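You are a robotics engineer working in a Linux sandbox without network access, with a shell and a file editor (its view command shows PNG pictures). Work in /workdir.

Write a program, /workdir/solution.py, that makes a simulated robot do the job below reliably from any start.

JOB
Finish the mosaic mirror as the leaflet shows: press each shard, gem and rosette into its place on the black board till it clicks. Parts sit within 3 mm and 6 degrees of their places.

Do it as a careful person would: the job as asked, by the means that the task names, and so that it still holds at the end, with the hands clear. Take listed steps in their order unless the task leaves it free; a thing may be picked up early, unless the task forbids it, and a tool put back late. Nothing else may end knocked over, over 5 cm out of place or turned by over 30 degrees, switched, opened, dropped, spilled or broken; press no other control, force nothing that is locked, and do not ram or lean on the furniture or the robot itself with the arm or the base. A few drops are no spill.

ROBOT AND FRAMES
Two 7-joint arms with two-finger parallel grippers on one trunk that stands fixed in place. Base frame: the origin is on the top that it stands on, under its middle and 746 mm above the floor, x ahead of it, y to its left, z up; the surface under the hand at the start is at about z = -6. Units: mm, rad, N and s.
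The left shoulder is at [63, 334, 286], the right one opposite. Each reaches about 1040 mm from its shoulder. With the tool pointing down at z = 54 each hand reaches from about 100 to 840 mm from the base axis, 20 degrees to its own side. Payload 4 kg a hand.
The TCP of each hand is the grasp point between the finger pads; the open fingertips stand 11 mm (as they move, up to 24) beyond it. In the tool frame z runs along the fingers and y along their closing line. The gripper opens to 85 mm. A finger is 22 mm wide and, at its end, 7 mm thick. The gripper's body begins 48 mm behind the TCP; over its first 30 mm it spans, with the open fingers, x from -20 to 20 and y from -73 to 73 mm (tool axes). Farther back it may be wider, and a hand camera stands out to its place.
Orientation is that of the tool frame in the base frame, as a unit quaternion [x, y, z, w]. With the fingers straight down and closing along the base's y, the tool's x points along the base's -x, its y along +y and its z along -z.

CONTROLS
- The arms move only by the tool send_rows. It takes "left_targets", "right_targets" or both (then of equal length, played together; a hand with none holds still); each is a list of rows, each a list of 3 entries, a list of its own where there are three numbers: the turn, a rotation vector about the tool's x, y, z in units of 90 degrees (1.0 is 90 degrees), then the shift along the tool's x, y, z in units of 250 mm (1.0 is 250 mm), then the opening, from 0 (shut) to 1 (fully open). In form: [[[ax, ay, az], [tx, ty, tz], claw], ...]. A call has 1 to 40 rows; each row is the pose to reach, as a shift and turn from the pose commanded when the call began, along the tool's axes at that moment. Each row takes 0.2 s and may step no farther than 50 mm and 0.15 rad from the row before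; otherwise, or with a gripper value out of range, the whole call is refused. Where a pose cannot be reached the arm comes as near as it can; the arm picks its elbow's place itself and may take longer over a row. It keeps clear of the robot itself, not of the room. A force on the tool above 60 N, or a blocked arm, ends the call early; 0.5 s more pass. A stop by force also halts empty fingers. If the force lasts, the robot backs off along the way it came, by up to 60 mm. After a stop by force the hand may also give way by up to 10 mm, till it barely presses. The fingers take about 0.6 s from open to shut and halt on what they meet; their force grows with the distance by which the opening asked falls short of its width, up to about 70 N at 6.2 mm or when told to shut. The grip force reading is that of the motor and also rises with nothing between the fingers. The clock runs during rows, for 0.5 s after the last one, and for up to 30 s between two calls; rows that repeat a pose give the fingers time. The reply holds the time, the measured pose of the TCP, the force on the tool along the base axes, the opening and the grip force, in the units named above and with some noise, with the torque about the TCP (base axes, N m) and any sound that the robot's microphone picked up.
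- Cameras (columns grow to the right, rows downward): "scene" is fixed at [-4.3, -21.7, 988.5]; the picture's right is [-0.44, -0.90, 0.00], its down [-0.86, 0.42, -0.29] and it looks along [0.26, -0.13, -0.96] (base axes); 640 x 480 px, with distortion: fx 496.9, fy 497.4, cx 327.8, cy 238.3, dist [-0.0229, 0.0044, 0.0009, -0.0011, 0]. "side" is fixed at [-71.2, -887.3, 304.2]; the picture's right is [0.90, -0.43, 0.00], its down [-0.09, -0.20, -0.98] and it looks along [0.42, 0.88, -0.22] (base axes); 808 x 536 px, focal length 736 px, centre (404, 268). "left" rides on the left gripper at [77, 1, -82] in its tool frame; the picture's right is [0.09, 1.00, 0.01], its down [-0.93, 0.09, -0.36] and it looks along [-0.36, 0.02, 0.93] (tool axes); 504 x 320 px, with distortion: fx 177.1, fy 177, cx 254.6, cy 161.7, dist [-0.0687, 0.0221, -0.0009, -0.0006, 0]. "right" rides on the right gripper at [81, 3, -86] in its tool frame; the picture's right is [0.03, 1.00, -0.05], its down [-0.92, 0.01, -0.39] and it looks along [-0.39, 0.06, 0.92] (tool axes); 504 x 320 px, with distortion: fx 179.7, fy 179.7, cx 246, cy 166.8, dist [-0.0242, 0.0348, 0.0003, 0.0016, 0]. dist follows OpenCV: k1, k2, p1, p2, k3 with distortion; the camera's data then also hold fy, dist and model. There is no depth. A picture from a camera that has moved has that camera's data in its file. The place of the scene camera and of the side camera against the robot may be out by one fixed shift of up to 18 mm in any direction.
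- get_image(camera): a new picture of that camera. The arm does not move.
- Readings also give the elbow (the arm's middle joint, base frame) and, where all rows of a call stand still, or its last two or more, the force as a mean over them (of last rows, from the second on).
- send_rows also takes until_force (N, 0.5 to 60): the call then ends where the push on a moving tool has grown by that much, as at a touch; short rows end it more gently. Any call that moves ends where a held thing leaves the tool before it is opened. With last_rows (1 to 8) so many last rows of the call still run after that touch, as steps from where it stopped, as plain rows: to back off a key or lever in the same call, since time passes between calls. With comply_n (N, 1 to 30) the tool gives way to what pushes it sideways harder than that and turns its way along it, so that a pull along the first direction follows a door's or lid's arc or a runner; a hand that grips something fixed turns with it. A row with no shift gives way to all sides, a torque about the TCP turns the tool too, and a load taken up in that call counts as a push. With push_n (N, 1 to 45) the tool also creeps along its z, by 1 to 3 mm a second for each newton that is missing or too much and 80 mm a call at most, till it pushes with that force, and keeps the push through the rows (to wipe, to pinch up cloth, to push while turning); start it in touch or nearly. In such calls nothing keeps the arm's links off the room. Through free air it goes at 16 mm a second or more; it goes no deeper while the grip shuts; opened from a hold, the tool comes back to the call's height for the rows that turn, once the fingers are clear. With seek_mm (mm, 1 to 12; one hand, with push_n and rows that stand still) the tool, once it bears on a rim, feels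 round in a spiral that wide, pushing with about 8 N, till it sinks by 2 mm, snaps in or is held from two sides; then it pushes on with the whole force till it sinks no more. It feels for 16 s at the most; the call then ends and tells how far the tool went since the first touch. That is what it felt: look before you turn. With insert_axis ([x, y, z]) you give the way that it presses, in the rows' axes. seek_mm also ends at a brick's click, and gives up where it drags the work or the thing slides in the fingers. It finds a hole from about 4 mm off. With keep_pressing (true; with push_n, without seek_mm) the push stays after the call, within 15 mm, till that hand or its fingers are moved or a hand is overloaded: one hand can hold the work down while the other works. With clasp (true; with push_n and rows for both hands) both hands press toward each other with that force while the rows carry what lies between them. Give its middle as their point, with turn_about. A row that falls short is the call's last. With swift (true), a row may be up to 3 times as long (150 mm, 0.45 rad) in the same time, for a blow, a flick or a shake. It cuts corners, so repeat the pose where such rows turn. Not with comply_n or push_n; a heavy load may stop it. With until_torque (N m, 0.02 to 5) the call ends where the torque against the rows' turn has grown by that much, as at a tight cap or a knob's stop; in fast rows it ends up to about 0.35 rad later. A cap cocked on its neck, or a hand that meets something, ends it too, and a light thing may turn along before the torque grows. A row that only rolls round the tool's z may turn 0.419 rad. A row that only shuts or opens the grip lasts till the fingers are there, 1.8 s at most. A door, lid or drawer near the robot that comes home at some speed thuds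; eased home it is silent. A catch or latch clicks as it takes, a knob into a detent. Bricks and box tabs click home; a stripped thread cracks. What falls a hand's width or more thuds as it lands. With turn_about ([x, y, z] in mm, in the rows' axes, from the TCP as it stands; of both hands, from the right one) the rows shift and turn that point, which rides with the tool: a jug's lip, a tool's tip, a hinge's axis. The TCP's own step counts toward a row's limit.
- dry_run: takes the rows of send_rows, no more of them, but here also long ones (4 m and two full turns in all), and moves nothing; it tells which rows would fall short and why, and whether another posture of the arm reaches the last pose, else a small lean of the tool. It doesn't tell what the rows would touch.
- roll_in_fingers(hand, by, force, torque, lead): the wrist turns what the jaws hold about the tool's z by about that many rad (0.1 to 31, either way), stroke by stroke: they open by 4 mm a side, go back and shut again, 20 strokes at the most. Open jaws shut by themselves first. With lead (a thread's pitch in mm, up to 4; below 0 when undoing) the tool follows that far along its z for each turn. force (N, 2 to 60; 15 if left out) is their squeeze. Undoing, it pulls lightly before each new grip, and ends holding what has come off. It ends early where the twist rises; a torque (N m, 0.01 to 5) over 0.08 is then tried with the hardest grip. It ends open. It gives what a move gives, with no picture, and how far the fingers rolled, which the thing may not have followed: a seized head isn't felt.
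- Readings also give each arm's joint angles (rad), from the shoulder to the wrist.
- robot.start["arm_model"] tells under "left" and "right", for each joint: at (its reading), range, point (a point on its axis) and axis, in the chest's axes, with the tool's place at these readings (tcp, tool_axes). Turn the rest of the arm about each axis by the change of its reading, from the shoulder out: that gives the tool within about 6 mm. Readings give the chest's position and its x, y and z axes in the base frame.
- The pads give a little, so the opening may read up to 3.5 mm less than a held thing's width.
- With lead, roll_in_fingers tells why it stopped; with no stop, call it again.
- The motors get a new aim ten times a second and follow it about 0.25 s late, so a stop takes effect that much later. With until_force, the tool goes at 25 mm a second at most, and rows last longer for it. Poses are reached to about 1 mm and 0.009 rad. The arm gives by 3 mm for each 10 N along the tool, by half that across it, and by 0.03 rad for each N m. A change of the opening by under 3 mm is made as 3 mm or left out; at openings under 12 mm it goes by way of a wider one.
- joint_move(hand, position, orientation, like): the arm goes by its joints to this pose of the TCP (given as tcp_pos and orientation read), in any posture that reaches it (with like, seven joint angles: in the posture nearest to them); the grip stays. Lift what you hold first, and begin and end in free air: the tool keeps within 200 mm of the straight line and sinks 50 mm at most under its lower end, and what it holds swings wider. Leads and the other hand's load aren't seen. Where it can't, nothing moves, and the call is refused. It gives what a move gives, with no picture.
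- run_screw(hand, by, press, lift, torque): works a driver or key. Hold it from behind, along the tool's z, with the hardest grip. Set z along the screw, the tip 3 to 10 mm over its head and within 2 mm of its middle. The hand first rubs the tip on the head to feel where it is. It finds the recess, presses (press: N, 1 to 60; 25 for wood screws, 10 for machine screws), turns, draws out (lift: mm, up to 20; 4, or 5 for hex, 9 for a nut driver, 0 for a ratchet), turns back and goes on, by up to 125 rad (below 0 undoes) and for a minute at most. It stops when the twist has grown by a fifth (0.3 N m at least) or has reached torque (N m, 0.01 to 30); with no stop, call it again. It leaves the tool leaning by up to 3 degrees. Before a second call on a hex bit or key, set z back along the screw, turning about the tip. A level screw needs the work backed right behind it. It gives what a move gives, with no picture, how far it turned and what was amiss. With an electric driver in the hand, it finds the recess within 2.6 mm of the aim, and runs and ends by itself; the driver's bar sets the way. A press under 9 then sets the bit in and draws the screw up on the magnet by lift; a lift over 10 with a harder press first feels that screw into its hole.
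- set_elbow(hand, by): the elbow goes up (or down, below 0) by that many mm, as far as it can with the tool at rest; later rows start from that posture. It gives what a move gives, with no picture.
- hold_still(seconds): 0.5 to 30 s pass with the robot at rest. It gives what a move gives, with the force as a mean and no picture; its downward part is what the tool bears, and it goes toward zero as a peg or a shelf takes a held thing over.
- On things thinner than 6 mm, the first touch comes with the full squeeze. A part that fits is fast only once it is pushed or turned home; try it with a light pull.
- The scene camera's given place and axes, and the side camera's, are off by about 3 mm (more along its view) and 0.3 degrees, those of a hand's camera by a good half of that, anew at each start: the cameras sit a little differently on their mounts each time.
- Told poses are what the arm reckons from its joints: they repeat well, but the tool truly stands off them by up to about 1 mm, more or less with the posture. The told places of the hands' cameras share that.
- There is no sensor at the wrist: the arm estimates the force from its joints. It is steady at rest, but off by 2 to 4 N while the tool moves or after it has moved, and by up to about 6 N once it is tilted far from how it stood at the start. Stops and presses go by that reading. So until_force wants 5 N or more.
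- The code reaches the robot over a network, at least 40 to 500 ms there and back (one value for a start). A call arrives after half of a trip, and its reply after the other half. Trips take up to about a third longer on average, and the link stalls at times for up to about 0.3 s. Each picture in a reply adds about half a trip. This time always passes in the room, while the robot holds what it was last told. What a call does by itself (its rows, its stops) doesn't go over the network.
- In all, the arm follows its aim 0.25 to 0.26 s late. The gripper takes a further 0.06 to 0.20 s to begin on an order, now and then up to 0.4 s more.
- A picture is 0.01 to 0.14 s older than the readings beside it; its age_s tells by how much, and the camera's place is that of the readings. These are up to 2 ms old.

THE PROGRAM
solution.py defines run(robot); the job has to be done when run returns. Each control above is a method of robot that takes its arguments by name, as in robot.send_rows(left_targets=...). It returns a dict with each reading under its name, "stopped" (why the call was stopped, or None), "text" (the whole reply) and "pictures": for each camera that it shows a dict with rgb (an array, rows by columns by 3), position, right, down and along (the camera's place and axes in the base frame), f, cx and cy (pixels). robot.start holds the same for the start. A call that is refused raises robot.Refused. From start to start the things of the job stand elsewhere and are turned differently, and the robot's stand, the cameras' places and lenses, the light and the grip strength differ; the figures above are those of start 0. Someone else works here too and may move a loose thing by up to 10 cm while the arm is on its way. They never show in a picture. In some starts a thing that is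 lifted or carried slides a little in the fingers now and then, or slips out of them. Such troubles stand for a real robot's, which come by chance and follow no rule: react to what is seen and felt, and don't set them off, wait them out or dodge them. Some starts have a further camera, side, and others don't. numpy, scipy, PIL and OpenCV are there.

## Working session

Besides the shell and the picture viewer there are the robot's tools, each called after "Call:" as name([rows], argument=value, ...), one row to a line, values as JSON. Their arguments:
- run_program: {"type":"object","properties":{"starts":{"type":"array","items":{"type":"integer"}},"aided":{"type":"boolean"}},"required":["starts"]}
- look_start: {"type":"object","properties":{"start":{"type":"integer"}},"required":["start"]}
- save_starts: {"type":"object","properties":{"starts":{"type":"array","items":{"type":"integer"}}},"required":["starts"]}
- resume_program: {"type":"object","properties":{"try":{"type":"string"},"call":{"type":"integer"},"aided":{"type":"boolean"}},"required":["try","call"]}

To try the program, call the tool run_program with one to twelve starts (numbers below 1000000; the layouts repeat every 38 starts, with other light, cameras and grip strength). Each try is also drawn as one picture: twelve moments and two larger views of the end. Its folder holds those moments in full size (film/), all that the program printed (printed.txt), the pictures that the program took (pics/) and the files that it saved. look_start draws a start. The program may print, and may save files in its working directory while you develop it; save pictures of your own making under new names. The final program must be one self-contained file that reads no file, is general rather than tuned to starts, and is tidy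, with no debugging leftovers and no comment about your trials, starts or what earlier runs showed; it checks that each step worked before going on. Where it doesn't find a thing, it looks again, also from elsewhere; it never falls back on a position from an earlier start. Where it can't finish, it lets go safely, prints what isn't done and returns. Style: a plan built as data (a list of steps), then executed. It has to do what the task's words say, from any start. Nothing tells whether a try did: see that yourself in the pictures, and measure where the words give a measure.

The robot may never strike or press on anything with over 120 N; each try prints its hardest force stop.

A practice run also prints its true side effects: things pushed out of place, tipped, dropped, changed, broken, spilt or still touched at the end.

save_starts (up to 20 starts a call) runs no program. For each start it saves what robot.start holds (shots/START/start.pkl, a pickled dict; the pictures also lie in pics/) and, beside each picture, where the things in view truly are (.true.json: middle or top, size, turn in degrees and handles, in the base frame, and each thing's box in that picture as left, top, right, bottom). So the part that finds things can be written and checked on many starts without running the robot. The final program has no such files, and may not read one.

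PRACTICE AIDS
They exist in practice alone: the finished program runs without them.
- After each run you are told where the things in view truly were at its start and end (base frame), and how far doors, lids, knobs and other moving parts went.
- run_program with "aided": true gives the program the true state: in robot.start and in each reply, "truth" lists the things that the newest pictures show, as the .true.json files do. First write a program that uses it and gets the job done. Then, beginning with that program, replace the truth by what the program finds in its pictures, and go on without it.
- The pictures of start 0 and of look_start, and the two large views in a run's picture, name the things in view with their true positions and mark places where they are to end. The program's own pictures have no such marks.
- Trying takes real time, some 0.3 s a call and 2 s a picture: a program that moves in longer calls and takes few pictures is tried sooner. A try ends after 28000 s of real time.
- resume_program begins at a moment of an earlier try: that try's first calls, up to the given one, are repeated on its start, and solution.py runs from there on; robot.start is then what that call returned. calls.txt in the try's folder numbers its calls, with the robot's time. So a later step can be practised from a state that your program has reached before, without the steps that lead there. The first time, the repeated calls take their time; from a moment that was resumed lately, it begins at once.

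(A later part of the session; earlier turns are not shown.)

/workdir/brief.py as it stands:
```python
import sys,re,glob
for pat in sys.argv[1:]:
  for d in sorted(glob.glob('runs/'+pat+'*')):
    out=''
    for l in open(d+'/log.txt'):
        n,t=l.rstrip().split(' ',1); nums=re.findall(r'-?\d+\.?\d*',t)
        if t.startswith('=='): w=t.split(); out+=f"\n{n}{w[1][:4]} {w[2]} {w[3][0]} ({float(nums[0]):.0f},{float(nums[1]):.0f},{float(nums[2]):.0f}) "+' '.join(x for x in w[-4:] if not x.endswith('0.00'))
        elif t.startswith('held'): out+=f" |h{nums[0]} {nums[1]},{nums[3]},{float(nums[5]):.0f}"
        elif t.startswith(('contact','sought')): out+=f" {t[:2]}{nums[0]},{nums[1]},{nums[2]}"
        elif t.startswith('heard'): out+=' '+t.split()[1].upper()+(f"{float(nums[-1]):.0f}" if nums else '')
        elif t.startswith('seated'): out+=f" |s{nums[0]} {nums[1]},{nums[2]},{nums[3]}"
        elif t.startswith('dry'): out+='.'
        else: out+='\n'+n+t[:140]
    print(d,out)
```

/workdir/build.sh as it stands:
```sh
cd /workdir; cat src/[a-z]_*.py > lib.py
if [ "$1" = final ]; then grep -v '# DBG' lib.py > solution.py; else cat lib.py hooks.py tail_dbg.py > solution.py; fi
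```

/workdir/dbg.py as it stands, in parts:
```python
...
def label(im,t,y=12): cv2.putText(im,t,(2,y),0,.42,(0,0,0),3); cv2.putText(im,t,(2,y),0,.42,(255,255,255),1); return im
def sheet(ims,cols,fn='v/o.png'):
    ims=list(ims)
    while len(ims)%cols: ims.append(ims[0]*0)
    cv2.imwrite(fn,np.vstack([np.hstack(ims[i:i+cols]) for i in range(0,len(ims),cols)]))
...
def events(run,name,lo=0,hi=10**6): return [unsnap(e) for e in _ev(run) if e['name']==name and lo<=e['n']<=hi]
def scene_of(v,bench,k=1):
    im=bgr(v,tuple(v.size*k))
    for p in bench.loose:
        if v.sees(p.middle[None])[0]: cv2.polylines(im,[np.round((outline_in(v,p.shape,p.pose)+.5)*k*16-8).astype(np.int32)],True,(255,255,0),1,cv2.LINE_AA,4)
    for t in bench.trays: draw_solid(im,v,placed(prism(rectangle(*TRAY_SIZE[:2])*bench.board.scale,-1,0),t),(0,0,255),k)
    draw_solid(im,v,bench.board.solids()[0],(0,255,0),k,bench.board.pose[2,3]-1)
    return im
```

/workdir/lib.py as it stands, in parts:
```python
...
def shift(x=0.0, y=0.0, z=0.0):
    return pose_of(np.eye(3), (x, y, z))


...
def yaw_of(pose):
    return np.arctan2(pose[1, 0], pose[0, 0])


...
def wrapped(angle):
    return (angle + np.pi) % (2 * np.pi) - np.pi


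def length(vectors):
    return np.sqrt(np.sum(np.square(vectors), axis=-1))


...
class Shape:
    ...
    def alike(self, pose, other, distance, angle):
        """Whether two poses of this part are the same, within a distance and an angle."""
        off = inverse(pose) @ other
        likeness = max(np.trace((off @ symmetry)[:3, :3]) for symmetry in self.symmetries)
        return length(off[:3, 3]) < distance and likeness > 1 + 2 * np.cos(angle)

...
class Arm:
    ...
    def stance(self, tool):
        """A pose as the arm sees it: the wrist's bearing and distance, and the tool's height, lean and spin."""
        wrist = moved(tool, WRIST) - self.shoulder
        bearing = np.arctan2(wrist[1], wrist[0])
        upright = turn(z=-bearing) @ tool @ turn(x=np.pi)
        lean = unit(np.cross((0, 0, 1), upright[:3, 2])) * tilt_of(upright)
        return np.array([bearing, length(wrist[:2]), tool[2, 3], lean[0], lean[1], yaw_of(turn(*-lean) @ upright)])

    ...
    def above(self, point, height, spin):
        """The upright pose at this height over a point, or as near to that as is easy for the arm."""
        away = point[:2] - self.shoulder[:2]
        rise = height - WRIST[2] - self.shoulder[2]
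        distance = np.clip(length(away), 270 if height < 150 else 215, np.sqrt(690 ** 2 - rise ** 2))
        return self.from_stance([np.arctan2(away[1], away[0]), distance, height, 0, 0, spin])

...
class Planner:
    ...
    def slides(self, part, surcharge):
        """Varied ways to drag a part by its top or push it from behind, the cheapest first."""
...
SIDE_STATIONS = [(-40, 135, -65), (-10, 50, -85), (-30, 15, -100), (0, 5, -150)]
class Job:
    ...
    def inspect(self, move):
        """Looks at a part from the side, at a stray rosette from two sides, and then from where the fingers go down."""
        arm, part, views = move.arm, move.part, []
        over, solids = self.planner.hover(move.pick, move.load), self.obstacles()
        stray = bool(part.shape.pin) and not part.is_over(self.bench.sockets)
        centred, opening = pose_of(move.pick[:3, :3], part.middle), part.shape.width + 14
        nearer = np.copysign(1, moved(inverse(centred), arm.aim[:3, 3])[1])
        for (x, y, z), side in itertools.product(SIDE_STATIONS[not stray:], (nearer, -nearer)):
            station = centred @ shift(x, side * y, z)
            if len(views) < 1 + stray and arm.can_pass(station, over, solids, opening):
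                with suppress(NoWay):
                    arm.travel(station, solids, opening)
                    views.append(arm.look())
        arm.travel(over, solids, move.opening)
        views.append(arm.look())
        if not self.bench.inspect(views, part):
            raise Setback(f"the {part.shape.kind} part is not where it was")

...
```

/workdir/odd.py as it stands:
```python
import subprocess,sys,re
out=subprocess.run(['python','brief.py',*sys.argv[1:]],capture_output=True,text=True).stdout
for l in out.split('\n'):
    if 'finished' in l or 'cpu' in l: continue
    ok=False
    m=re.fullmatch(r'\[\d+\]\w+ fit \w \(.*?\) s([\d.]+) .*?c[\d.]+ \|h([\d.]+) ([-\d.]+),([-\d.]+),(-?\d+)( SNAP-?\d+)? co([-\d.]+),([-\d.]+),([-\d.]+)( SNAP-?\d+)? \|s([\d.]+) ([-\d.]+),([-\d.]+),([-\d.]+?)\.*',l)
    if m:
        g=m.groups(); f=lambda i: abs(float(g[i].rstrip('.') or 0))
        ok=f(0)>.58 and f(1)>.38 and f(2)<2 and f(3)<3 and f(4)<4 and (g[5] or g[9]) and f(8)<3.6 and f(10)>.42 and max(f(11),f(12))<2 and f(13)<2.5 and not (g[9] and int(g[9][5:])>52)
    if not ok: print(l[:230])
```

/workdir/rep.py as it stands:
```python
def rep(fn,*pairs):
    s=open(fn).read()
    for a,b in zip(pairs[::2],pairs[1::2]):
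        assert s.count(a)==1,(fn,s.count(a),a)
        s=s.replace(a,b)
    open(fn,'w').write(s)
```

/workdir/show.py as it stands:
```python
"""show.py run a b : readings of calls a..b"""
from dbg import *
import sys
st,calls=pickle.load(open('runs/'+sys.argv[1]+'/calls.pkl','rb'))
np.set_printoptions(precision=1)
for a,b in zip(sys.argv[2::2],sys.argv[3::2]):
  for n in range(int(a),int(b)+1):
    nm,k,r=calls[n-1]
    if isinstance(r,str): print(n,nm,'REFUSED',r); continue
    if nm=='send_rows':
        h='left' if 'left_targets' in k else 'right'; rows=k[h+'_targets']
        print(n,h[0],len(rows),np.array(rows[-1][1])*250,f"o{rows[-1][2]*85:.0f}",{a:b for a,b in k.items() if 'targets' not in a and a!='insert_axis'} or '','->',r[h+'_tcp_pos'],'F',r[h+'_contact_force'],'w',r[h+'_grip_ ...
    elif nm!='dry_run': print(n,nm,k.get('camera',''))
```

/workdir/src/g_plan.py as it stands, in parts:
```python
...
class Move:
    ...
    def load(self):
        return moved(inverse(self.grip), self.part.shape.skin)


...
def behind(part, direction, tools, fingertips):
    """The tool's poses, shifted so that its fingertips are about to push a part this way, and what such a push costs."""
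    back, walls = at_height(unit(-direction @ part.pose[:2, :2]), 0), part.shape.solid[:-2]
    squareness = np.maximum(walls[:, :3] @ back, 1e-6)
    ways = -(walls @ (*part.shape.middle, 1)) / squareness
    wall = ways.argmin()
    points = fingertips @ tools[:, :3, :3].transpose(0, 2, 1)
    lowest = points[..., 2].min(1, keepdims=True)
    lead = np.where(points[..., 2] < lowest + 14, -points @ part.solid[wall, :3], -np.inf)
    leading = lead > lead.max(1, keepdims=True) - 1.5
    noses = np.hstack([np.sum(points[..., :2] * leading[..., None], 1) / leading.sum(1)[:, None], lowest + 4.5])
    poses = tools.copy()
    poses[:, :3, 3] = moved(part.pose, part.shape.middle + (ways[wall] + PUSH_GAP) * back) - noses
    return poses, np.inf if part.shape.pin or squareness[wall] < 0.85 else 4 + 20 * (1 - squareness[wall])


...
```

```bash
cd /workdir; python odd.py 022; grep -n "==" runs/022_start539058/log.txt | head -30
```

```text
runs/022_start167484 
[169]red drag l (182,385,6) s0.97 lean0.42 c13.6
[282]gem fit l (422,246,18) s0.81 c0.7
[287]press in gem 1: the fingers did not close on the part's sides
[421]rose fit l (406,328,17) s0.88 c0.4 |h0.71 -0.1,-1.2,0 co-0.2,-0.8,6.6 SNAP0 so0.3,0.8,-0.7 |s0.77 0.,-0.,0.
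runs/022_start539058 
[74]teal drag l (185,-393,20) s0.99 lean0.60 c11.1
[87]press in the teal shard: the teal part is not where it was
[122]press in the teal shard: the teal part is not where it was
[159]press in the teal shard: the teal part is not where it was
[245]yell fit r (209,200,15) s0.88 tilt0.18 c1.2 |h0.58 -0.2,-4.5,-0 co-0.,0.1,1.6 SNAP22 |s0.81 -0.4,1.4,0.1
[297]red fit r (254,297,20) s0.76 c0.8 |h0.58 0.,-6.8,0 co-0.2,0.3,0.2 SNAP43 |s0.81 0.,0.1,0.
[323]gree drag l (384,276,20) s0.89 c6.0
[338]press in the green shard: the green part is not where it was

1:[74] == teal drag left [ 185.  -392.8   19.9] s0.99 tilt0.00 lean0.60 c11.1
5:[198] == teal fit right [ 215.  -380.6   19.9] s0.82 tilt0.00 lean0.57 c9.6
10:[221] == pink fit right [ 287.5 -386.8   19.9] s0.85 tilt0.00 lean0.19 c4.3
15:[245] == yellow fit right [208.9 200.4  14.8] s0.88 tilt0.18 lean0.00 c1.2
20:[270] == blue fit left [ 318.2 -297.5   19.9] s0.81 tilt0.00 lean0.00 c1.4
25:[297] == red fit right [254.3 296.8  19.9] s0.76 tilt0.00 lean0.00 c0.8
30:[323] == green drag left [384.2 276.2  19.9] s0.89 tilt0.00 lean0.00 c6.0
32:[376] == green fit right [384.8 276.   19.9] s0.67 tilt0.00 lean0.38 c6.9
37:[402] == purple fit left [503.1 208.3  19.9] s0.92 tilt0.00 lean0.00 c0.9
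42:[426] == orange fit left [ 185.3 -305.2   19.9] s0.84 tilt0.00 lean0.00 c2.6
47:[449] == gem fit left [402.3 172.   19.9] s0.90 tilt0.00 lean0.00 c0.7
52:[473] == gem fit right [ 401.6 -341.3   19.9] s0.90 tilt0.00 lean0.00 c0.7
57:[497] == rosette fit left [473.  112.8  19.1] s0.86 tilt0.00 lean0.00 c0.3
62:[522] == rosette fit right [ 410.7 -274.3   19.1] s0.89 tilt0.00 lean0.00 c0.3
67:[546] == rosette fit left [498.5 265.5  19.1] s0.83 tilt0.00 lean0.00 c0.5
72:[572] == rosette fit right [ 386.2 -427.5   19.1] s0.86 tilt0.00 lean0.19 c1.8
```

```bash
cd /workdir; cat insp.py; cat dbg.py; python show.py 022_start539058 70 200 | cut -c1-170 | head -140
```

```text
"""insp.py run:n ... : inspection views with before (left) / after fits"""
from dbg import *
import sys
ims=[]
for a in sys.argv[1:]:
    r,n=a.split(':'); e=events('start'+r,'inspect',0,int(n))[-1]; b,views,p=e['after']
    print(a,e['n'],e['result'],p.middle,round(p.score,2),round(tilt_of(p.pose),2),'before',e['args'][2].middle)
    views=(views*2)[-2:]
    ims.append(np.hstack([label(crop(v,[p],320),a) for v in views]+[scene_of(views[0],b)]))
sheet(ims,1 if len(ims)<4 else 2)
from lib import *
import pickle
np.set_printoptions(precision=2,suppress=True,linewidth=170)
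def crop(view,sights,size=240,centre=None,half=None):
    s=sights[0] if sights else None
    if centre is None:
        u=view.project(moved(s.pose,s.shape.vertices)); centre=(u.min(0)+u.max(0))/2; half=np.ptp(u,axis=0).max()*.65+4
    k=size/2/half
    M=np.array([[k,0,size/2-k*centre[0]],[0,k,size/2-k*centre[1]]])
    im=cv2.warpAffine(np.clip(view.rgb,0,255).astype(np.uint8)[:,:,::-1].copy(),M,(size,size),flags=cv2.INTER_CUBIC)
    for s in sights:
        f=lambda X:((view.project(moved(s.pose,X))-centre)*k+size/2)
        h=cv2.convexHull(f(s.shape.vertices).astype(np.float32))
        cv2.polylines(im,[np.round(h*16).astype(np.int32)],True,(255,255,0),1,cv2.LINE_AA,4)
        for a,b in s.shape.creases(moved(inverse(s.pose),view.eye)):
            cv2.polylines(im,[np.round(f(np.array([a,b]))*16).astype(np.int32)],False,(0,0,0),1,cv2.LINE_AA,4)
    return im
def label(im,t,y=12): cv2.putText(im,t,(2,y),0,.42,(0,0,0),3); cv2.putText(im,t,(2,y),0,.42,(255,255,255),1); return im
def sheet(ims,cols,fn='v/o.png'):
    ims=list(ims)
    while len(ims)%cols: ims.append(ims[0]*0)
    cv2.imwrite(fn,np.vstack([np.hstack(ims[i:i+cols]) for i in range(0,len(ims),cols)]))
def tool_of(r,h): return pose_of(Rotation.from_quat(r[h+'_orientation']).as_matrix(),r[h+'_tcp_pos'])
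def kind_of(t):
    w=t['name'].split()
    return w[0] if w[-1]=='shard' else w[-1] if w[-1] in('gem','rosette') else None
def true_pose(t,shape):
    seat=shape.seats[0].copy(); seat[:3,3]=0
    v=moved(seat,shape.vertices); c=(v.min(0)+v.max(0))/2
    if shape.pin: c[2]=(15*shape.scale-shape.pin)/2
    return shift(*t['centre'])@turn(z=np.radians(t['yaw']))@shift(*-c)@seat
def true_board(T):
    b=[t for t in T if 'board' in t['name']][0]; s=b['size'][0]/306
    return Board(shift(*b['centre'])@turn(z=np.radians(b['yaw']))@shift(0,-11.65*s,4.7*s),s)
import glob
def mkview(d):
    v=View.__new__(View); v.__dict__.update(d); v.rgb=v.rgb.astype(np.float32)
    if 'mount' in d: v.camera=CAMS.setdefault(tuple(d['mount']),Camera(None,d['mount']))
    return v
CAMS={}
def survey(s):
    f=sorted(glob.glob(f'runs/00[89]_start{s}/log.pkl'))[-1]
    L,b,T=pickle.load(open(f,'rb'))
    return [mkview(d) for t,d in L],Board(b['pose'],b['scale'])
def bgr(v,size=None):
    im=np.clip(v.rgb,0,255).astype(np.uint8)[:,:,::-1].copy()
    return cv2.resize(im,size,interpolation=cv2.INTER_AREA) if size else im
SURV=[0,2,5,6,7,10,11,17,18,37]
def draw_solid(im,v,solid,col,k=1,zmin=None):
    from scipy.spatial import HalfspaceIntersection
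    from scipy.optimize import linprog
    if zmin is not None: solid=np.vstack([solid,(0,0,-1,zmin)])
    c=linprog([0,0,0,-1],A_ub=np.column_stack([solid[:,:3],np.ones(len(solid))]),b_ub=-solid[:,3],bounds=(None,None)).x[:3]
    P=HalfspaceIntersection(solid,c).intersections; on=np.abs(P@solid[:,:3].T+solid[:,3])<1e-4
    for i in range(len(P)):
        for j in range(i):
            if (on[i]&on[j]).sum()>=2:
                u=v.project(np.linspace(P[i],P[j],12))*k
                if np.abs(u).max()<3000: cv2.polylines(im,[np.round(u*16).astype(np.int32)],False,col,1,cv2.LINE_AA,4)
import lib,functools
SHP=functools.lru_cache(None)(Shape)
def unsnap(o):
    if isinstance(o,(list,tuple)): return type(o)(map(unsnap,o))
    if isinstance(o,dict):
        if '@' not in o: return {k:unsnap(v) for k,v in o.items()}
        if o['@']=='Shape': return SHP(o['kind'],o['scale'])
        if o['@']=='Camera': return CAMS.setdefault(tuple(o['mount'])+tuple(o['grey'])+tuple(o['leeway']),Camera(o['leeway'],o['mount'].copy(),o['grey']))
        c=getattr(lib,o['@']); x=c.__new__(c); x.__dict__.update({k:unsnap(v) for k,v in o.items() if k!='@'})
        if o['@']=='Arm' and not isinstance(x.column,list): x.column=[x.column]
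        if o['@']=='Bench': x.__dict__.setdefault('sockets',[])
        if o['@']=='View': x.rgb=x.rgb.astype(np.float32)
        return x
    return o.copy() if isinstance(o,np.ndarray) else o
@functools.lru_cache(2)
def _ev(run): return pickle.load(open(sorted(glob.glob(f'runs/*{run}/events.pkl'))[-1],'rb'))
def events(run,name,lo=0,hi=10**6): return [unsnap(e) for e in _ev(run) if e['name']==name and lo<=e['n']<=hi]
def scene_of(v,bench,k=1):
    im=bgr(v,tuple(v.size*k))
    for p in bench.loose:
        if v.sees(p.middle[None])[0]: cv2.polylines(im,[np.round((outline_in(v,p.shape,p.pose)+.5)*k*16-8).astype(np.int32)],True,(255,255,0),1,cv2.LINE_AA,4)
    for t in bench.trays: draw_solid(im,v,placed(prism(rectangle(*TRAY_SIZE[:2])*bench.board.scale,-1,0),t),(0,0,255),k)
    draw_solid(im,v,bench.board.solids()[0],(0,255,0),k,bench.board.pose[2,3]-1)
    return im
70 get_image left
72 l 7 [ 34.7 -51.7  26.3] o0  -> [185.9, -392.3, 84.9] F [-1.7, -1.6, 1.8] w 0.0 41.9  
73 get_image left
76 l 7 [-3.8  0.3 -0.5] o0  -> [188.2, -389.5, 83.5] F [0.3, -0.6, 0.8] w 0.0 41.5  
77 l 2 [-11.   -0.2  16. ] o0  -> [188.5, -389.7, 64.0] F [0.2, -1.3, 0.5] w 0.0 41.6  
78 l 5 [-11.2   0.5  16.4] o0 {'until_force': 5} -> [188.1, -390.0, 53.6] F [-0.1, -1.5, 1.2] w 0.0 41.7 stopped in row 5 (left hand): the force on the tool changed by as
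79 l 13 [-12.8  36.9  -8.6] o0 {'push_n': 10} -> [168.9, -358.7, 43.4] F [0.8, -1.2, 0.6] w 0.0 41.5  
80 l 3 [ 17.   -0.  -24.7] o0  -> [167.3, -358.2, 72.7] F [-0.4, 0.0, -0.5] w 0.0 41.5  
83 l 24 [-18.9  28.4 -52.2] o50  -> [178.9, -305.8, 105.1] F [0.6, -0.2, 0.7] w 50.6 0.1  
84 get_image left
86 l 7 [-4.3 51.  33.5] o50  -> [165.4, -356.2, 72.7] F [0.4, -1.4, 0.2] w 50.6 0.0  
87 get_image left
88 l 3 [ -4.3   0.  -21.9] o50  -> [165.7, -355.7, 95.4] F [-0.3, -2.2, 0.9] w 50.6 0.1  
90 l 14 [ 111.6 -303.4 -119.1] o85  -> [316.0, -61.4, 189.8] F [0.0, -0.4, 0.1] w 85.1 0.1  
91 get_image left
93 l 14 [-268.  -152.1  -29.7] o85  -> [295.6, 245.8, 219.4] F [0.5, -1.5, 0.9] w 85.1 0.1  
94 get_image left
96 l 18 [110.  -85.7  19.7] o85  -> [435.4, 234.1, 200.3] F [0.9, -1.3, 0.4] w 85.1 0.1  
97 get_image left
99 l 21 [ 83.8 -77.1 -80.2] o85  -> [420.9, 347.2, 280.2] F [-1.9, -2.2, 0.1] w 85.1 0.0  
100 get_image left
102 l 19 [-204.6   85.1 -168.8] o85  -> [259.7, 498.7, 448.7] F [-0.2, -0.7, 0.9] w 85.1 0.1  
104 r 20 [-238.7 -369.9  260.4] o85  -> [315.3, -61.4, 189.1] F [-0.9, 0.6, -0.4] w 85.1 0.0  
105 get_image right
107 r 14 [-241.   173.5  -29.8] o85  -> [274.8, -355.1, 220.1] F [0.3, 0.7, -1.4] w 85.1 0.0  
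108 get_image right
110 r 18 [54.3 40.4 20.3] o85  -> [338.6, -379.1, 199.2] F [-2.6, -1.6, 0.0] w 85.1 0.0  
111 get_image right
113 r 20 [ 91.8  66.5 -80.9] o85  -> [291.3, -482.2, 280.4] F [-0.7, -0.5, 0.9] w 85.1 0.0  
114 get_image right
116 r 15 [ -34.5   -3.7 -169.7] o85  -> [260.6, -499.1, 450.0] F [-2.0, 0.9, -1.0] w 85.1 0.1  
117 get_image scene
120 l 40 [-642.9  665.8  375.7] o0  -> [199.1, -425.1, 74.9] F [-1.3, -0.3, 2.3] w 0.0 41.9  
121 l 3 [-1.9  1.3  2.7] o0  -> [198.8, -424.0, 72.1] F [-1.1, -0.8, 2.9] w 0.0 42.0  
122 get_image left
123 l 3 [  9.3   0.1 -20.9] o0  -> [198.3, -424.3, 94.6] F [-0.5, -1.2, 0.5] w 0.0 41.7  
125 l 15 [-307.5  -21.3 -245.4] o85  -> [316.7, -60.7, 191.0] F [1.5, -1.3, 0.2] w 85.1 0.1  
126 get_image left
128 l 14 [-267.7 -151.5  -28.8] o85  -> [295.0, 245.8, 220.7] F [0.0, -0.5, 0.2] w 85.1 0.1  
129 get_image left
131 l 18 [110.6 -86.4  20.7] o85  -> [435.8, 234.8, 199.4] F [0.5, -0.8, 0.5] w 85.1 0.1  
132 get_image left
134 l 21 [ 83.9 -76.7 -80.5] o85  -> [421.3, 347.6, 280.3] F [0.9, 0.8, 1.4] w 85.1 0.0  
135 get_image left
137 l 19 [-204.   84. -170.] o85  -> [261.7, 499.7, 450.5] F [0.7, -2.4, 0.5] w 85.1 0.0  
139 r 20 [-236.5 -373.6  259.1] o85  -> [318.8, -60.5, 191.3] F [1.0, -0.5, 0.1] w 85.1 0.0  
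140 get_image right
142 r 14 [-243.6  171.4  -30.3] o85  -> [272.8, -354.4, 220.7] F [0.6, 0.7, -0.5] w 85.1 0.0  
143 get_image right
145 r 18 [57.  41.1 20.4] o85  -> [339.0, -378.4, 200.0] F [-1.7, 0.5, -0.1] w 85.1 0.2  
146 get_image right
148 r 20 [ 92.6  66.2 -80.1] o85  -> [292.4, -482.9, 280.1] F [0.4, 0.5, -0.6] w 85.1 0.2  
149 get_image right
151 r 15 [ -35.1   -6.  -169.9] o85  -> [260.3, -498.6, 450.1] F [-1.3, 0.9, -0.6] w 85.1 0.1  
152 get_image scene
155 l 39 [-564.7  656.5  360. ] o50  -> [248.1, -367.2, 91.3] F [-0.7, -0.1, 0.4] w 50.6 0.0  
156 get_image left
158 l 7 [51.2 25.7 44.3] o0  -> [207.1, -423.0, 72.4] F [-0.1, -0.9, 0.7] w 0.0 35.6  
159 get_image left
160 l 3 [  9.2   0.  -20.6] o0  -> [207.3, -423.0, 95.1] F [0.4, -0.9, 1.0] w 0.0 35.7  
162 l 15 [-306.6  -11.1 -240.8] o85  -> [316.2, -60.8, 189.2] F [0.4, -0.2, 1.1] w 85.1 0.0  
163 get_image left
165 l 14 [-268.3 -150.3  -31.6] o85  -> [293.9, 245.4, 220.3] F [1.1, 0.3, 1.7] w 85.1 0.0  
166 get_image left
168 l 18 [111.2 -86.6  20.8] o85  -> [434.9, 234.9, 199.9] F [1.5, -0.3, 1.8] w 85.1 0.0  
169 get_image left
171 l 21 [ 84.1 -76.  -80.3] o85  -> [422.1, 348.0, 279.9] F [0.6, -0.9, 0.6] w 85.1 0.0  
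172 get_image left
174 l 19 [-203.5   86.8 -170. ] o85  -> [261.0, 498.4, 450.6] F [0.8, 0.1, 0.3] w 85.1 0.1  
176 r 20 [-239.5 -370.7  259.9] o85  -> [316.1, -60.7, 190.1] F [0.4, -0.7, -0.2] w 85.1 0.1  
177 get_image right
179 r 14 [-242.2  172.7  -30.6] o85  -> [274.0, -355.0, 220.7] F [-0.7, 1.5, -1.7] w 85.1 0.0  
180 get_image right
182 r 18 [55.8 40.2 21. ] o85  -> [339.2, -378.2, 199.2] F [-3.6, 0.1, 0.4] w 85.1 0.1  
183 get_image right
185 r 20 [ 92.4  67.  -80.9] o85  -> [292.6, -482.4, 280.4] F [0.5, -0.6, -2.0] w 85.1 0.0  
186 get_image right
188 r 15 [ -35.4   -5.2 -169.7] o85  -> [260.3, -499.1, 450.1] F [-0.8, -0.4, -0.3] w 85.1 0.0  
189 joint_move 
190 get_image scene
193 r 15 [-130.9 -112.8  347.7] o50  -> [232.4, -328.5, 102.4] F [-0.8, -1.9, 0.5] w 49.9 0.0  
194 get_image right
196 r 7 [ 5.8 50.7 28.6] o50  -> [231.5, -379.0, 73.5] F [-0.7, -1.0, -1.2] w 49.9 0.0  
197 get_image right
200 r 7 [-3.8  0.8  1.5] o50  -> [227.5, -379.7, 73.3] F [-0.8, -0.3, 0.5] w 49.9 0.1  
```

```bash
cd /workdir; python insp.py 539058:87 539058:122 539058:159; python - <<'E'
from dbg import *
for e in events('022_start539058','locate',0,200):
    b=e['after'][0]
    print(e['n'],[(p.middle,round(np.degrees(yaw_of(p.pose))),round(p.score,2)) for p in b.loose if p.shape.kind in('teal','pink','orange')])
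E
```

```text
539058:87 87 False [ 169.68 -355.82   19.85] 0.99 0.0 before [ 169.68 -355.82   19.85]
539058:122 122 False [ 188.51 -396.57   19.85] 0.9 0.0 before [ 188.51 -396.57   19.85]
539058:159 159 False [ 188.56 -396.68   19.85] 0.91 0.0 before [ 188.56 -396.68   19.85]
66 [(array([ 185.01, -305.1 ,   19.85]), 129, np.float64(0.93)), (array([ 185.47, -391.88,   19.85]), 176, np.float64(0.92)), (array([ 286.92, -386.92,   19.85]), 1, np.float64(0.9))]
117 [(array([ 185.09, -305.11,   19.85]), 129, np.float64(0.92)), (array([ 286.69, -386.84,   19.85]), 2, np.float64(0.91)), (array([ 188.51, -396.57,   19.85]), -174, np.float64(0.9))]
152 [(array([ 184.66, -305.38,   19.85]), 130, np.float64(0.92)), (array([ 286.73, -386.98,   19.85]), 2, np.float64(0.91)), (array([ 188.56, -396.68,   19.85]), -174, np.float64(0.91))]
190 [(array([ 184.79, -305.17,   19.85]), 129, np.float64(0.91)), (array([ 286.42, -386.98,   19.85]), 2, np.float64(0.89)), (array([ 214.53, -380.36,   19.85]), -175, np.float64(0.83))]
```

View /workdir/v/o.png

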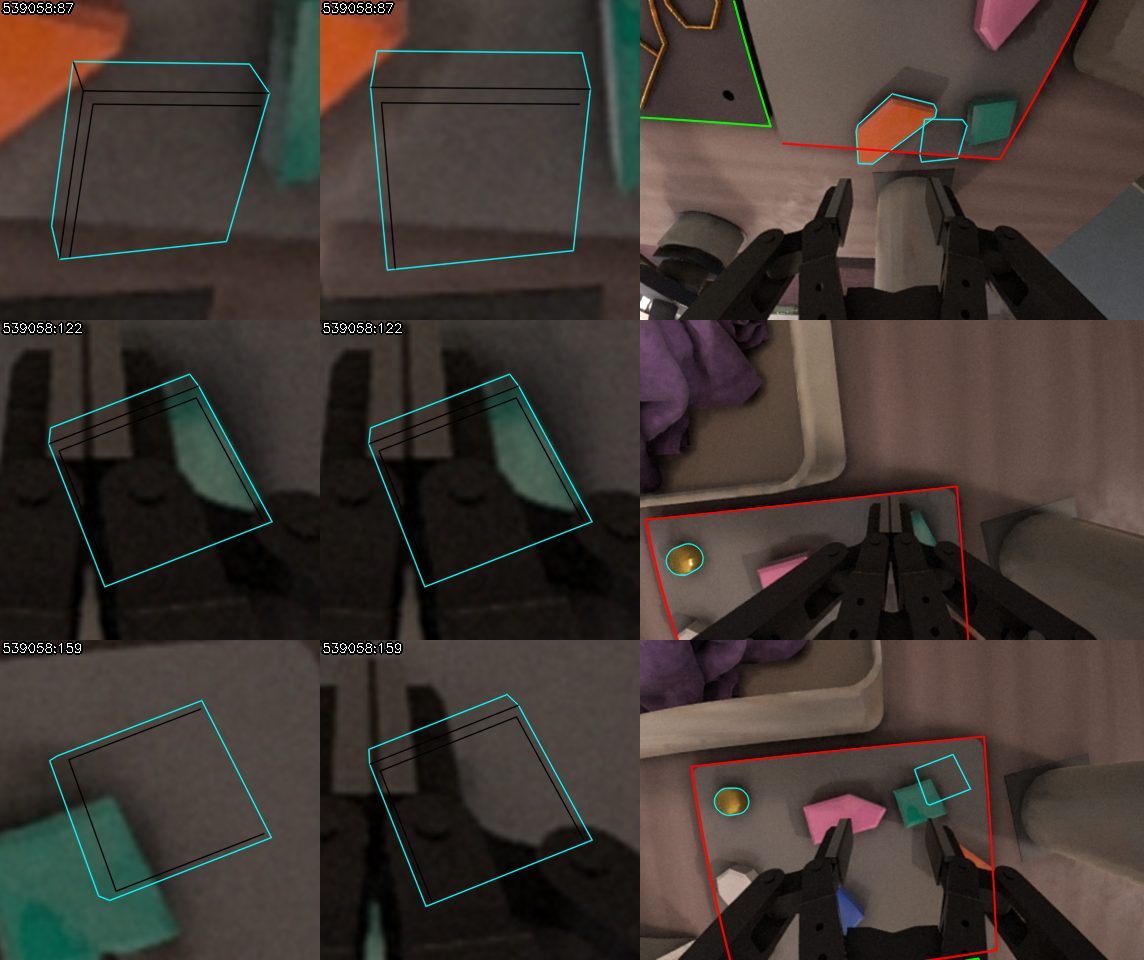

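```bash
cd /workdir; python - <<'E'
from rep import rep
rep('src/h_job.py','''        for (x, y, z), side in itertools.product(SIDE_STATIONS[not stray:], (nearer, -nearer)):
            station = centred @ shift(x, side * y, z)
''','''        stations = [centred @ shift(x, side * y, z) for x, y, z in SIDE_STATIONS[not stray:] for side in (nearer, -nearer)]
        for station in stations + [arm.above(part.middle, height, arm.stance(over)[5]) for height in (120, 200)]:
''')
E
sh build.sh; cat exp_drop.py | head -40; cat > exp_push.py <<'E'


_moves = Planner.moves
def moves(self, parts, seat, detours):
    if not detours and not parts[0].shape.pin and not parts[0].shape.alike(parts[0].pose, shift(z=2.5) @ seat, 4.0, 0.1):
        yield from itertools.islice((m for m in self.slides(parts[0], {"drag": np.inf, "push": 0}) if length((m.goal - m.part.pose)[:3, 3]) > 30), 60)
    yield from _moves(self, parts, seat, detours)
Planner.moves = moves
LEAFLET = [("teal", "pink", "yellow", "blue"), ("red", "green")]
E
cat lib.py exp_push.py hooks.py tail_dbg.py > solution.py
```

```text
_travel, _take, CH = Arm.travel, Job.take, {"n": 0}
_fit = Job.fit


def take(self, move):
    _take(self, move)
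    CH["armed"] = CH["n"] > 0


def travel(self, goal, solids, opening=None, load=np.zeros((0, 3))):
    if not (len(load) and CH.get("armed")):
        return _travel(self, goal, solids, opening, load)
    CH["armed"], CH["n"] = False, CH["n"] - 1
    poses, _ = next(self.routes(self.aim, self.joints, goal, solids, self.width, load))
    poses = poses[:38] + poses[:38][-1:] * 2
    rows = self.rows(poses, 0)
    r = rows[self.side + "_targets"]
    k = np.random.default_rng(int(abs(goal[0, 3]) * 100)).integers(1, max(len(r) - 4, 2))
    for row in r[k:]:
        row[2] = (self.width + 9) / 85
    self.read(self.robot.send_rows(**rows)); self.aim = self.tool
    print("dropped", k, len(r))
    self.go(shift(z=30) @ self.aim, 0)
    raise Setback("dropped on purpose")


def fit(self, kind, number):
    if CH.get("step") != (kind, number):
        CH["step"], CH["n"] = (kind, number), 1
    _fit(self, kind, number)


Arm.travel, Job.take, Job.fit = travel, take, fit
```

Call:
run_program(starts=[539058,167484])

```text
start 539058: the program ran to its end; ended at 584 s after 342 calls; force stops 0; side effects: none; picture: runs/023_start539058/film.png
truly, at the start (base frame, mm): black mirror board middle [329.0, -63.0, 9.0], turned -99.0 degrees; blue shard middle [319.0, -297.0, 20.0], turned -20.0 degrees; yellow shard middle [207.0, 199.0, 15.0], turned -16.0 degrees; pink shard middle [291.0, -385.0, 20.0], turned -44.0 degrees; teal shard middle [184.0, -392.0, 20.0], turned 86.0 degrees; orange shard middle [182.0, -310.0, 20.0], turned -5.0 degrees; purple shard middle [502.0, 208.0, 20.0], turned 69.0 degrees; green shard middle [382.0, 280.0, 20.0], turned 99.0 degrees; red shard middle [252.0, 298.0, 20.0], turned -46.0 degrees; white gem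 middle [402.0, 172.0, 20.0], turned 22.0 degrees; white gem middle [401.0, -341.0, 20.0], turned -159.0 degrees; gold rosette middle [499.0, 266.0, 15.0], turned -77.0 degrees; gold rosette middle [410.0, -274.0, 15.0], turned -32.0 degrees; gold rosette middle [473.0, 113.0, 15.0], turned 133.0 degrees; gold rosette middle [386.0, -428.0, 15.0], turned -30.0 degrees; purple t-shirt middle [371.0, -602.0, 39.0], its own corners (two of the hem, then the upper outer ends) [[388.0, -523.0, 5.0], [394.0, -601.0, 5.0], [271.0, -604.0, 4.0], [453.0, -554.0, 6.0]], the middle of its top edge [305.0, -684.0, 5.0], 17% lying open
truly, at the end (base frame, mm): black mirror board middle [329.0, -63.0, 9.0], turned -99.0 degrees; blue shard middle [363.0, -120.0, 22.0], turned -99.0 degrees; yellow shard middle [390.0, -71.0, 22.0], turned -98.0 degrees; pink shard middle [375.0, -11.0, 22.0], turned -99.0 degrees; teal shard middle [329.0, 12.0, 22.0], turned -99.0 degrees; orange shard middle [181.0, -310.0, 20.0], turned -5.0 degrees; purple shard middle [503.0, 207.0, 20.0], turned 69.0 degrees; green shard middle [252.0, -102.0, 22.0], turned -99.0 degrees; red shard middle [308.0, -134.0, 22.0], turned -98.0 degrees; white gem middle [402.0, 172.0, 20.0], turned 22.0 degrees; white gem middle [401.0, -340.0, 20.0], turned -159.0 degrees; gold rosette middle [499.0, 266.0, 15.0], turned -77.0 degrees; gold rosette middle [410.0, -273.0, 15.0], turned -32.0 degrees; gold rosette middle [473.0, 113.0, 15.0], turned 133.0 degrees; gold rosette middle [386.0, -427.0, 15.0], turned -30.0 degrees; purple t-shirt middle [371.0, -602.0, 39.0], its own corners (two of the hem, then the upper outer ends) [[388.0, -523.0, 5.0], [394.0, -601.0, 5.0], [271.0, -604.0, 4.0], [453.0, -554.0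, 6.0]], the middle of its top edge [305.0, -684.0, 5.0], 17% lying open
[89] press in the teal shard: the teal part is not where it was
[342] The mosaic mirror is finished.

start 167484: the program ran to its end; ended at 465 s after 299 calls; force stops 0; side effects: none; picture: runs/023_start167484/film.png
truly, at the start (base frame, mm): black mirror board middle [309.0, -22.0, 8.0], turned -88.0 degrees; blue shard middle [368.0, -190.0, 18.0], turned 55.0 degrees; yellow shard middle [141.0, 218.0, 6.0], turned 18.0 degrees; pink shard middle [304.0, 301.0, 18.0], turned -76.0 degrees; teal shard middle [243.0, -371.0, 18.0], turned -119.0 degrees; orange shard middle [198.0, -246.0, 18.0], turned -8.0 degrees; purple shard middle [326.0, 223.0, 18.0], turned -44.0 degrees; green shard middle [327.0, -364.0, 18.0], turned 74.0 degrees; red shard middle [181.0, 387.0, 6.0], turned -46.0 degrees; white gem middle [422.0, 246.0, 18.0], turned -46.0 degrees; white gem middle [398.0, -287.0, 18.0], turned 147.0 degrees; gold rosette middle [407.0, 328.0, 13.0], turned -158.0 degrees; gold rosette middle [423.0, -217.0, 13.0], turned -8.0 degrees; gold rosette middle [415.0, 186.0, 13.0], turned -179.0 degrees; gold rosette middle [433.0, -359.0, 13.0], turned -27.0 degrees; mirror leaflet middle [601.0, -11.0, 131.0], turned -85.0 degrees
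truly, at the end (base frame, mm): black mirror board middle [309.0, -22.0, 8.0], turned -88.0 degrees; blue shard middle [350.0, -68.0, 20.0], turned -88.0 degrees; yellow shard middle [366.0, -18.0, 20.0], turned -87.0 degrees; pink shard middle [342.0, 32.0, 20.0], turned -87.0 degrees; teal shard middle [296.0, 45.0, 20.0], turned -88.0 degrees; orange shard middle [198.0, -246.0, 18.0], turned -8.0 degrees; purple shard middle [326.0, 223.0, 18.0], turned -44.0 degrees; green shard middle [247.0, -71.0, 20.0], turned -88.0 degrees; red shard middle [303.0, -90.0, 20.0], turned -88.0 degrees; white gem middle [422.0, 246.0, 18.0], turned -46.0 degrees; white gem middle [398.0, -287.0, 18.0], turned 147.0 degrees; gold rosette middle [406.0, 328.0, 13.0], turned -158.0 degrees; gold rosette middle [423.0, -217.0, 13.0], turned -8.0 degrees; gold rosette middle [414.0, 186.0, 13.0], turned -179.0 degrees; gold rosette middle [433.0, -359.0, 13.0], turned -27.0 degrees; blue shorts middle [419.0, 508.0, 36.0], its own corners (two of the hem, then the upper outer ends) [[427.0, 554.0, 4.0], [298.0, 537.0, 4.0], [306.0, 432.0, 8.0], [456.0, 417.0, 5.0]], the middle of its top edge [345.0, 483.0, 4.0], 18% lying open
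[299] The mosaic mirror is finished.
```

```bash
cd /workdir; for s in 539058 167484; do grep "==" runs/023_start$s/log.txt; done; python - <<'E'
from dbg import *
for s in (539058,167484):
  for e in events(f'023_start{s}','inspect'):
    a,b=e['args'][2],e['after'][2]
    print(s,e['n'],a.shape.kind,e['result'],len(e['args'][1]),a.middle,b.middle-a.middle,round(np.degrees(wrapped(yaw_of(b.pose)-yaw_of(a.pose)))),round(b.score,2))
E
python show.py 023_start539058 68 90 | cut -c1-200; python insp.py 539058:89
```

```text
[74] == teal push left [ 185.1 -392.3   19.9] s0.90 tilt0.00 lean0.25 c11.5
[127] == teal fit right [ 152.6 -385.9   19.9] s0.78 tilt0.00 lean0.57 c8.6
[152] == pink push left [ 287.3 -386.6   19.9] s0.90 tilt0.00 lean0.42 c6.7
[167] == pink fit right [ 289.4 -347.7   19.9] s0.82 tilt0.00 lean0.19 c2.5
[191] == yellow push right [209.  200.5  15.1] s0.88 tilt0.18 lean0.18 c6.4
[204] == yellow fit right [189.3 164.5  12.7] s0.84 tilt0.21 lean0.00 c1.3
[227] == blue push right [ 318.2 -297.6   19.9] s0.99 tilt0.00 lean0.00 c5.8
[242] == blue fit left [ 302.1 -262.4   19.9] s0.85 tilt0.00 lean0.00 c0.8
[269] == red push right [253.9 296.4  19.9] s0.87 tilt0.00 lean0.00 c5.4
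[282] == red fit right [283.3 271.5  19.9] s0.80 tilt0.00 lean0.00 c0.8
[308] == green push left [384.3 275.8  19.9] s0.90 tilt0.00 lean0.00 c5.7
[323] == green fit right [359.5 246.2  19.9] s0.93 tilt0.00 lean0.00 c1.0
[72] == teal push left [ 241.  -370.8   17.4] s0.77 tilt0.00 lean0.25 c6.5
[85] == teal fit left [ 259.7 -339.3   17.4] s0.80 tilt0.00 lean0.00 c1.8
[111] == pink push right [299.7 301.9  17.4] s0.95 tilt0.00 lean0.00 c6.0
[124] == pink fit right [280.3 267.3  17.4] s0.77 tilt0.00 lean0.00 c0.9
[147] == yellow push right [139.3 220.1   6.1] s1.00 tilt0.00 lean0.42 c7.3
[160] == yellow fit right [148.9 185.3   6.1] s0.82 tilt0.00 lean0.00 c0.9
[185] == blue push left [ 367.6 -190.7   17.4] s0.87 tilt0.00 lean0.00 c5.6
[198] == blue fit left [ 367.9 -229.5   17.4] s0.85 tilt0.00 lean0.00 c0.9
[226] == red push right [180.1 385.7   6.1] s0.76 tilt0.00 lean0.25 c42.9
[242] == red fit left [153.2 407.4   6.1] s1.02 tilt0.00 lean0.38 c10.3
[267] == green push right [ 326.5 -367.1   17.4] s0.82 tilt0.00 lean0.00 c5.8
[280] == green fit right [ 360.3 -348.8   17.4] s0.81 tilt0.00 lean0.00 c0.9
539058 73 teal True 2 [ 185.46 -392.27   19.9 ] [-0.4   0.01  0.  ] 0 0.9
539058 89 teal False 2 [ 148.11 -407.57   19.9 ] [0. 0. 0.] 0 0.9
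539058 126 teal True 2 [ 152.1  -386.46   19.9 ] [ 0.52  0.56 -0.  ] 0 0.78
539058 151 pink True 2 [ 286.73 -387.21   19.9 ] [ 0.57  0.56 -0.  ] -1 0.9
539058 166 pink True 2 [ 287.31 -346.65   19.9 ] [ 2.08 -1.03 -0.  ] -8 0.82
539058 190 yellow True 2 [208.37 200.6   15.05] [ 0.68 -0.07  0.04] 0 0.88
539058 203 yellow True 2 [193.74 163.57  15.09] [-4.46  0.96 -2.38] -2 0.84
539058 226 blue True 2 [ 318.33 -297.45   19.9 ] [-0.12 -0.1   0.  ] 0 0.99
539058 241 blue True 2 [ 302.9 -260.6   19.9] [-0.84 -1.83  0.  ] -2 0.85
539058 268 red True 2 [253.83 296.87  19.9 ] [ 0.09 -0.43 -0.  ] 0 0.87
539058 281 red True 2 [282.2  268.15  19.9 ] [1.05 3.36 0.  ] 4 0.8
539058 307 green True 2 [384.02 276.21  19.9 ] [ 0.27 -0.42 -0.  ] 0 0.9
539058 322 green True 2 [356.  247.5  19.9] [ 3.51 -1.33 -0.  ] -7 0.93
167484 71 teal True 2 [ 241.14 -371.24   17.44] [-0.19  0.44 -0.  ] -1 0.77
167484 84 teal True 2 [ 256.26 -333.84   17.44] [ 3.42 -5.5   0.  ] -2 0.8
167484 110 pink True 2 [299.51 302.16  17.44] [ 0.18 -0.22 -0.  ] -1 0.95
167484 123 pink True 2 [284.38 264.98  17.44] [-4.06  2.29  0.  ] -6 0.77
167484 146 yellow True 2 [139.09 219.93   6.09] [ 0.24  0.17 -0.  ] 0 1.0
167484 159 yellow True 2 [139.32 180.1    6.09] [9.6  5.24 0.  ] 5 0.82
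167484 184 blue True 2 [ 367.83 -189.64   17.44] [-0.25 -1.07 -0.  ] -1 0.87
167484 197 blue True 2 [ 367.59 -230.71   17.44] [0.3  1.17 0.  ] -10 0.85
167484 225 red True 2 [180.91 385.17   6.09] [-0.84  0.5   0.  ] 0 0.76
167484 241 red True 2 [143.11 400.98   6.09] [10.12  6.4   0.  ] -5 1.02
167484 266 green True 2 [ 326.3  -367.45   17.44] [0.17 0.4  0.  ] 0 0.82
167484 279 green True 2 [ 363.43 -351.74   17.44] [-3.12  2.92 -0.  ] 0 0.81
69 l 39 [-564.4  650.8  358.1] o50  -> [245.8, -362.1, 92.7] F [-0.3, -0.9, 0.9] w 49.9 0.0  
70 get_image left
72 l 6 [20.5 16.7 31.9] o0  -> [221.5, -388.1, 72.0] F [1.8, -0.4, 0.7] w 0.0 41.5  
73 get_image left
76 l 7 [-0.   0.2  0.7] o0  -> [221.7, -388.9, 70.8] F [0.8, -0.7, 1.1] w 0.0 41.9  
77 l 8 [-7.6  0.5 28.1] o0 {'until_force': 9} -> [221.6, -387.8, 41.9] F [0.0, -0.8, 2.4] w 0.0 41.8  
78 l 12 [26.1 34.8  6.9] o0 {'until_force': 12} -> [180.0, -405.3, 41.5] F [0.7, -1.0, 0.5] w 0.0 41.5  
79 l 3 [  7.3   0.  -29. ] o0  -> [180.2, -405.5, 72.5] F [0.4, -0.4, 1.4] w 0.0 41.8  
81 l 40 [-774.   154.9 -586.2] o85  -> [262.6, 499.2, 447.9] F [-0.4, -1.5, 0.2] w 85.1 0.0  
82 l 2 [-2.  -1.1 -2.1] o85  -> [260.9, 499.4, 450.1] F [0.1, -1.6, -0.2] w 85.1 0.0  
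85 r 15 [-141.7  -60.   353.9] o50  -> [190.2, -361.3, 96.4] F [-0.6, 0.6, -0.7] w 49.9 0.1  
86 get_image right
88 r 7 [-15.5  49.4  37.3] o50  -> [153.8, -408.3, 72.9] F [-0.8, 2.7, 0.3] w 49.9 0.1  
89 get_image right
90 r 3 [-11.9  -0.  -18.6] o50  -> [154.6, -408.2, 95.0] F [-0.3, 0.5, -1.0] w 49.9 0.1  
539058:89 89 False [ 148.11 -407.57   19.9 ] 0.9 0.0 before [ 148.11 -407.57   19.9 ]
```

View /workdir/v/o.png

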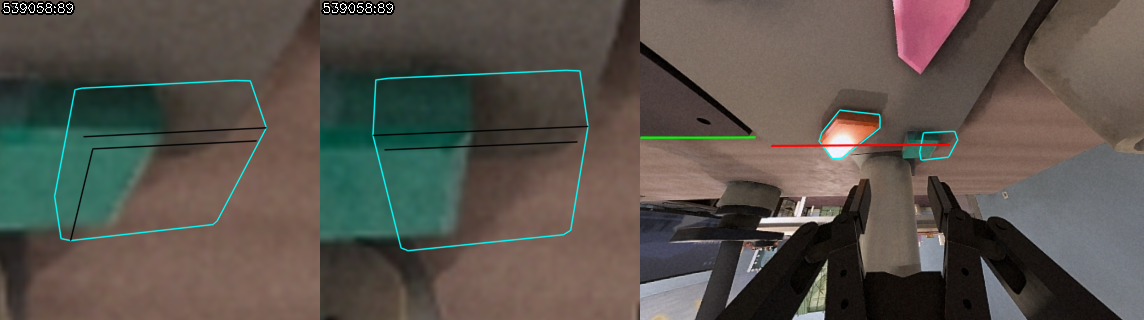

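```bash
cd /workdir; python - <<'E'
from rep import rep
rep('src/g_plan.py','4 + 20 * (1 - squareness[wall])','3 + 60 * (1 - squareness[wall])')
E
sh build.sh; cat > t40.py <<'E'
from dbg import *
import sys,os
for r in sorted(glob.glob('runs/01[89]_*')+glob.glob('runs/02*')):
    r=os.path.basename(r)
    ev=[e for e in pickle.load(open(f'runs/{r}/events.pkl','rb')) if e['name']=='locate']
    T=[[ (round(t[0,3]),round(t[1,3]),round(np.degrees(yaw_of(t)))) for t in e['after'][0]['trays']] for e in ev]
    T0=np.array(T[0])
    for e,t in zip(ev,T):
        if len(t)!=2 or np.abs(np.array(t)-T0).max()>3: print(r,e['n'],T[0],t)
E
python t40.py; sed -n '/^class Plan2D/,$p' src/b_view.py
```

```text
018_start75 200 [(324, 295, -3), (297, -260, -7)] [(323, 289, -4), (296, -261, -6)]
020_start559870 314 [(374, 193, -6), (292, -360, -5)] [(374, 192, -7), (306, -350, -6)]
021_start756571 266 [(289, 189, 11), (386, -347, 11)] [(318, 178, 11), (387, -347, 12)]
021_start756571 535 [(289, 189, 11), (386, -347, 11)] [(336, 196, 1), (387, -347, 12)]
class Plan2D:
    """A level grid over the table, onto which pictures are laid. Rows run along x, columns along y."""

    def __init__(self, low, high, cell, frame=np.eye(4)):
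        self.cell, self.frame = cell, frame
        self.points = np.stack(np.meshgrid(*[np.arange(a, b, cell) for a, b in zip(low, high)], indexing="ij"), -1)

    def picture(self, view, z):
        """The view's colours at this height, and where it has any."""
        points = moved(self.frame, at_height(self.points, z))
        seen = view.sees(points[::3, ::3], margin=4.0, border=6).repeat(3, 0).repeat(3, 1)
        return view.colours(view.project(points)), seen[:len(points), :points.shape[1]]

    def sums(self, values, offsets):
        """For each cell, the mean of the values at these offsets from it."""
        steps = np.round(offsets / self.cell).astype(int)
        pad = np.abs(steps).max()
        padded, (rows, columns) = np.pad(values, pad), values.shape
        total = np.zeros_like(values)
        for i, j in steps + pad:
            total += padded[i:i + rows, j:j + columns]
        return total / len(steps)

    def best_place(self, views, lines, measure, heights, yaws, low, high):
        """The score and the pose, between low and high, at which the views show these lines best.

        The lines run along the axes. The measure rates a laid picture for lines across one axis.
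        """
        points, directions = along_lines(np.array(lines, float), 8.0)
        across = [points[np.abs(directions[:, axis]) < 0.5] for axis in (0, 1)]
        allowed = np.all((self.points >= low) & (self.points <= high), -1)
        options = []
        for z in heights:
            pictures = [self.picture(view, z) for view in views]
            count = sum(seen for _, seen in pictures) + np.float32(0.3)
            maps = [sum(measure(colours, seen, axis) * seen for colours, seen in pictures if seen.any()) / count
                    for axis in (0, 1)]
            for yaw in yaws:
                total = allowed * sum(self.sums(values, some @ turn(z=-yaw)[:2, :2]) * len(some) / len(points)
                                      for values, some in zip(maps, across) if len(some))
                options.append((total.max(), *self.points.reshape(-1, 2)[total.argmax()], z, yaw))
        score, x, y, z, yaw = max(options)
        return score, self.frame @ shift(x, y, z) @ turn(z=yaw)
```

```bash
cd /workdir; python - <<'E'
from dbg import *
ims=[]
for r,n in (('021_start756571',100),('021_start756571',266),('021_start756571',535),('020_start559870',100),('020_start559870',314)):
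    e=events(r,'locate',0,n)[-1]; b=e['after'][0]; v=e['args'][1][0]
    ims.append(label(scene_of(v,b),f'{r} {n}'))
sheet(ims,3)
E
python odd.py 021 | grep -A25 756571
```

```text
runs/021_start756571 
[97]pink fit r (401,-350,16) s0.89 c0.9 |h0.69 -0.2,-0.,-0 co0.2,0.4,4. SNAP35 |s0.75 -0.,0.1,0.
[199]gree drag r (260,252,16) s0.73 c7.1
[236]press in the purple shard: the purple part is not where it was
[298]oran fit r (198,251,16) s0.86 c0.6 |h0.53 1.8,0.,-0 co0.6,0.1,1.9 SNAP40 |s0.71 -2.4,1.2,0.3
[435]rose lay l (429,122,14) s0.78 tilt0.77 lean0.79 c5.9
[488]rose drag l (404,268,14) s0.78 tilt0.77 lean0.77 c37.6
[504]press in rosette 4: the rosette part is not where it was
[546]rose fit l (436,269,15) s0.87 c0.4 |h0.46 0.1,0.,0 co0.,0.2,3.8 so0.1,-0.6,2.3 SNAP33 |s0.67 0.4,-0.1,0.
runs/021_start866664 
[125]yell fit r (186,219,3) s0.84 c0.9 |h0.56 -3.4,-0.,0 co-0.8,0.2,1.9 SNAP37 |s0.71 -0.1,0.7,-1.
[376]rose fit l (459,307,13) s0.84 c0.4
[383]press in rosette 3: the left arm did not get there: stopped in row 8 (left hand): the held thing left the tool; the commanded pose is now th
[425]rose fit l (425,241,19) s0.82 tilt0.77 c3.6 |h0.5 -1.7,0.,-0 co0.7,-0.4,8.5 so-1.7,0.6,2.9 SNAP26 |s0.74 -0.,0.2,0.
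runs/021_start949384 
[328]rose fit r (439,-297,19) s0.81 c0.4 |h0.5 1.2,0.,0 co-0.1,0.4,9.9 SNAP1 so0.5,-0.7,1.9 |s0.62 0.3,0.2,-0.
runs/021_start955465 
[172]red drag r (87,236,7) s0.81 tilt0.21 lean0.54 c8.4
```

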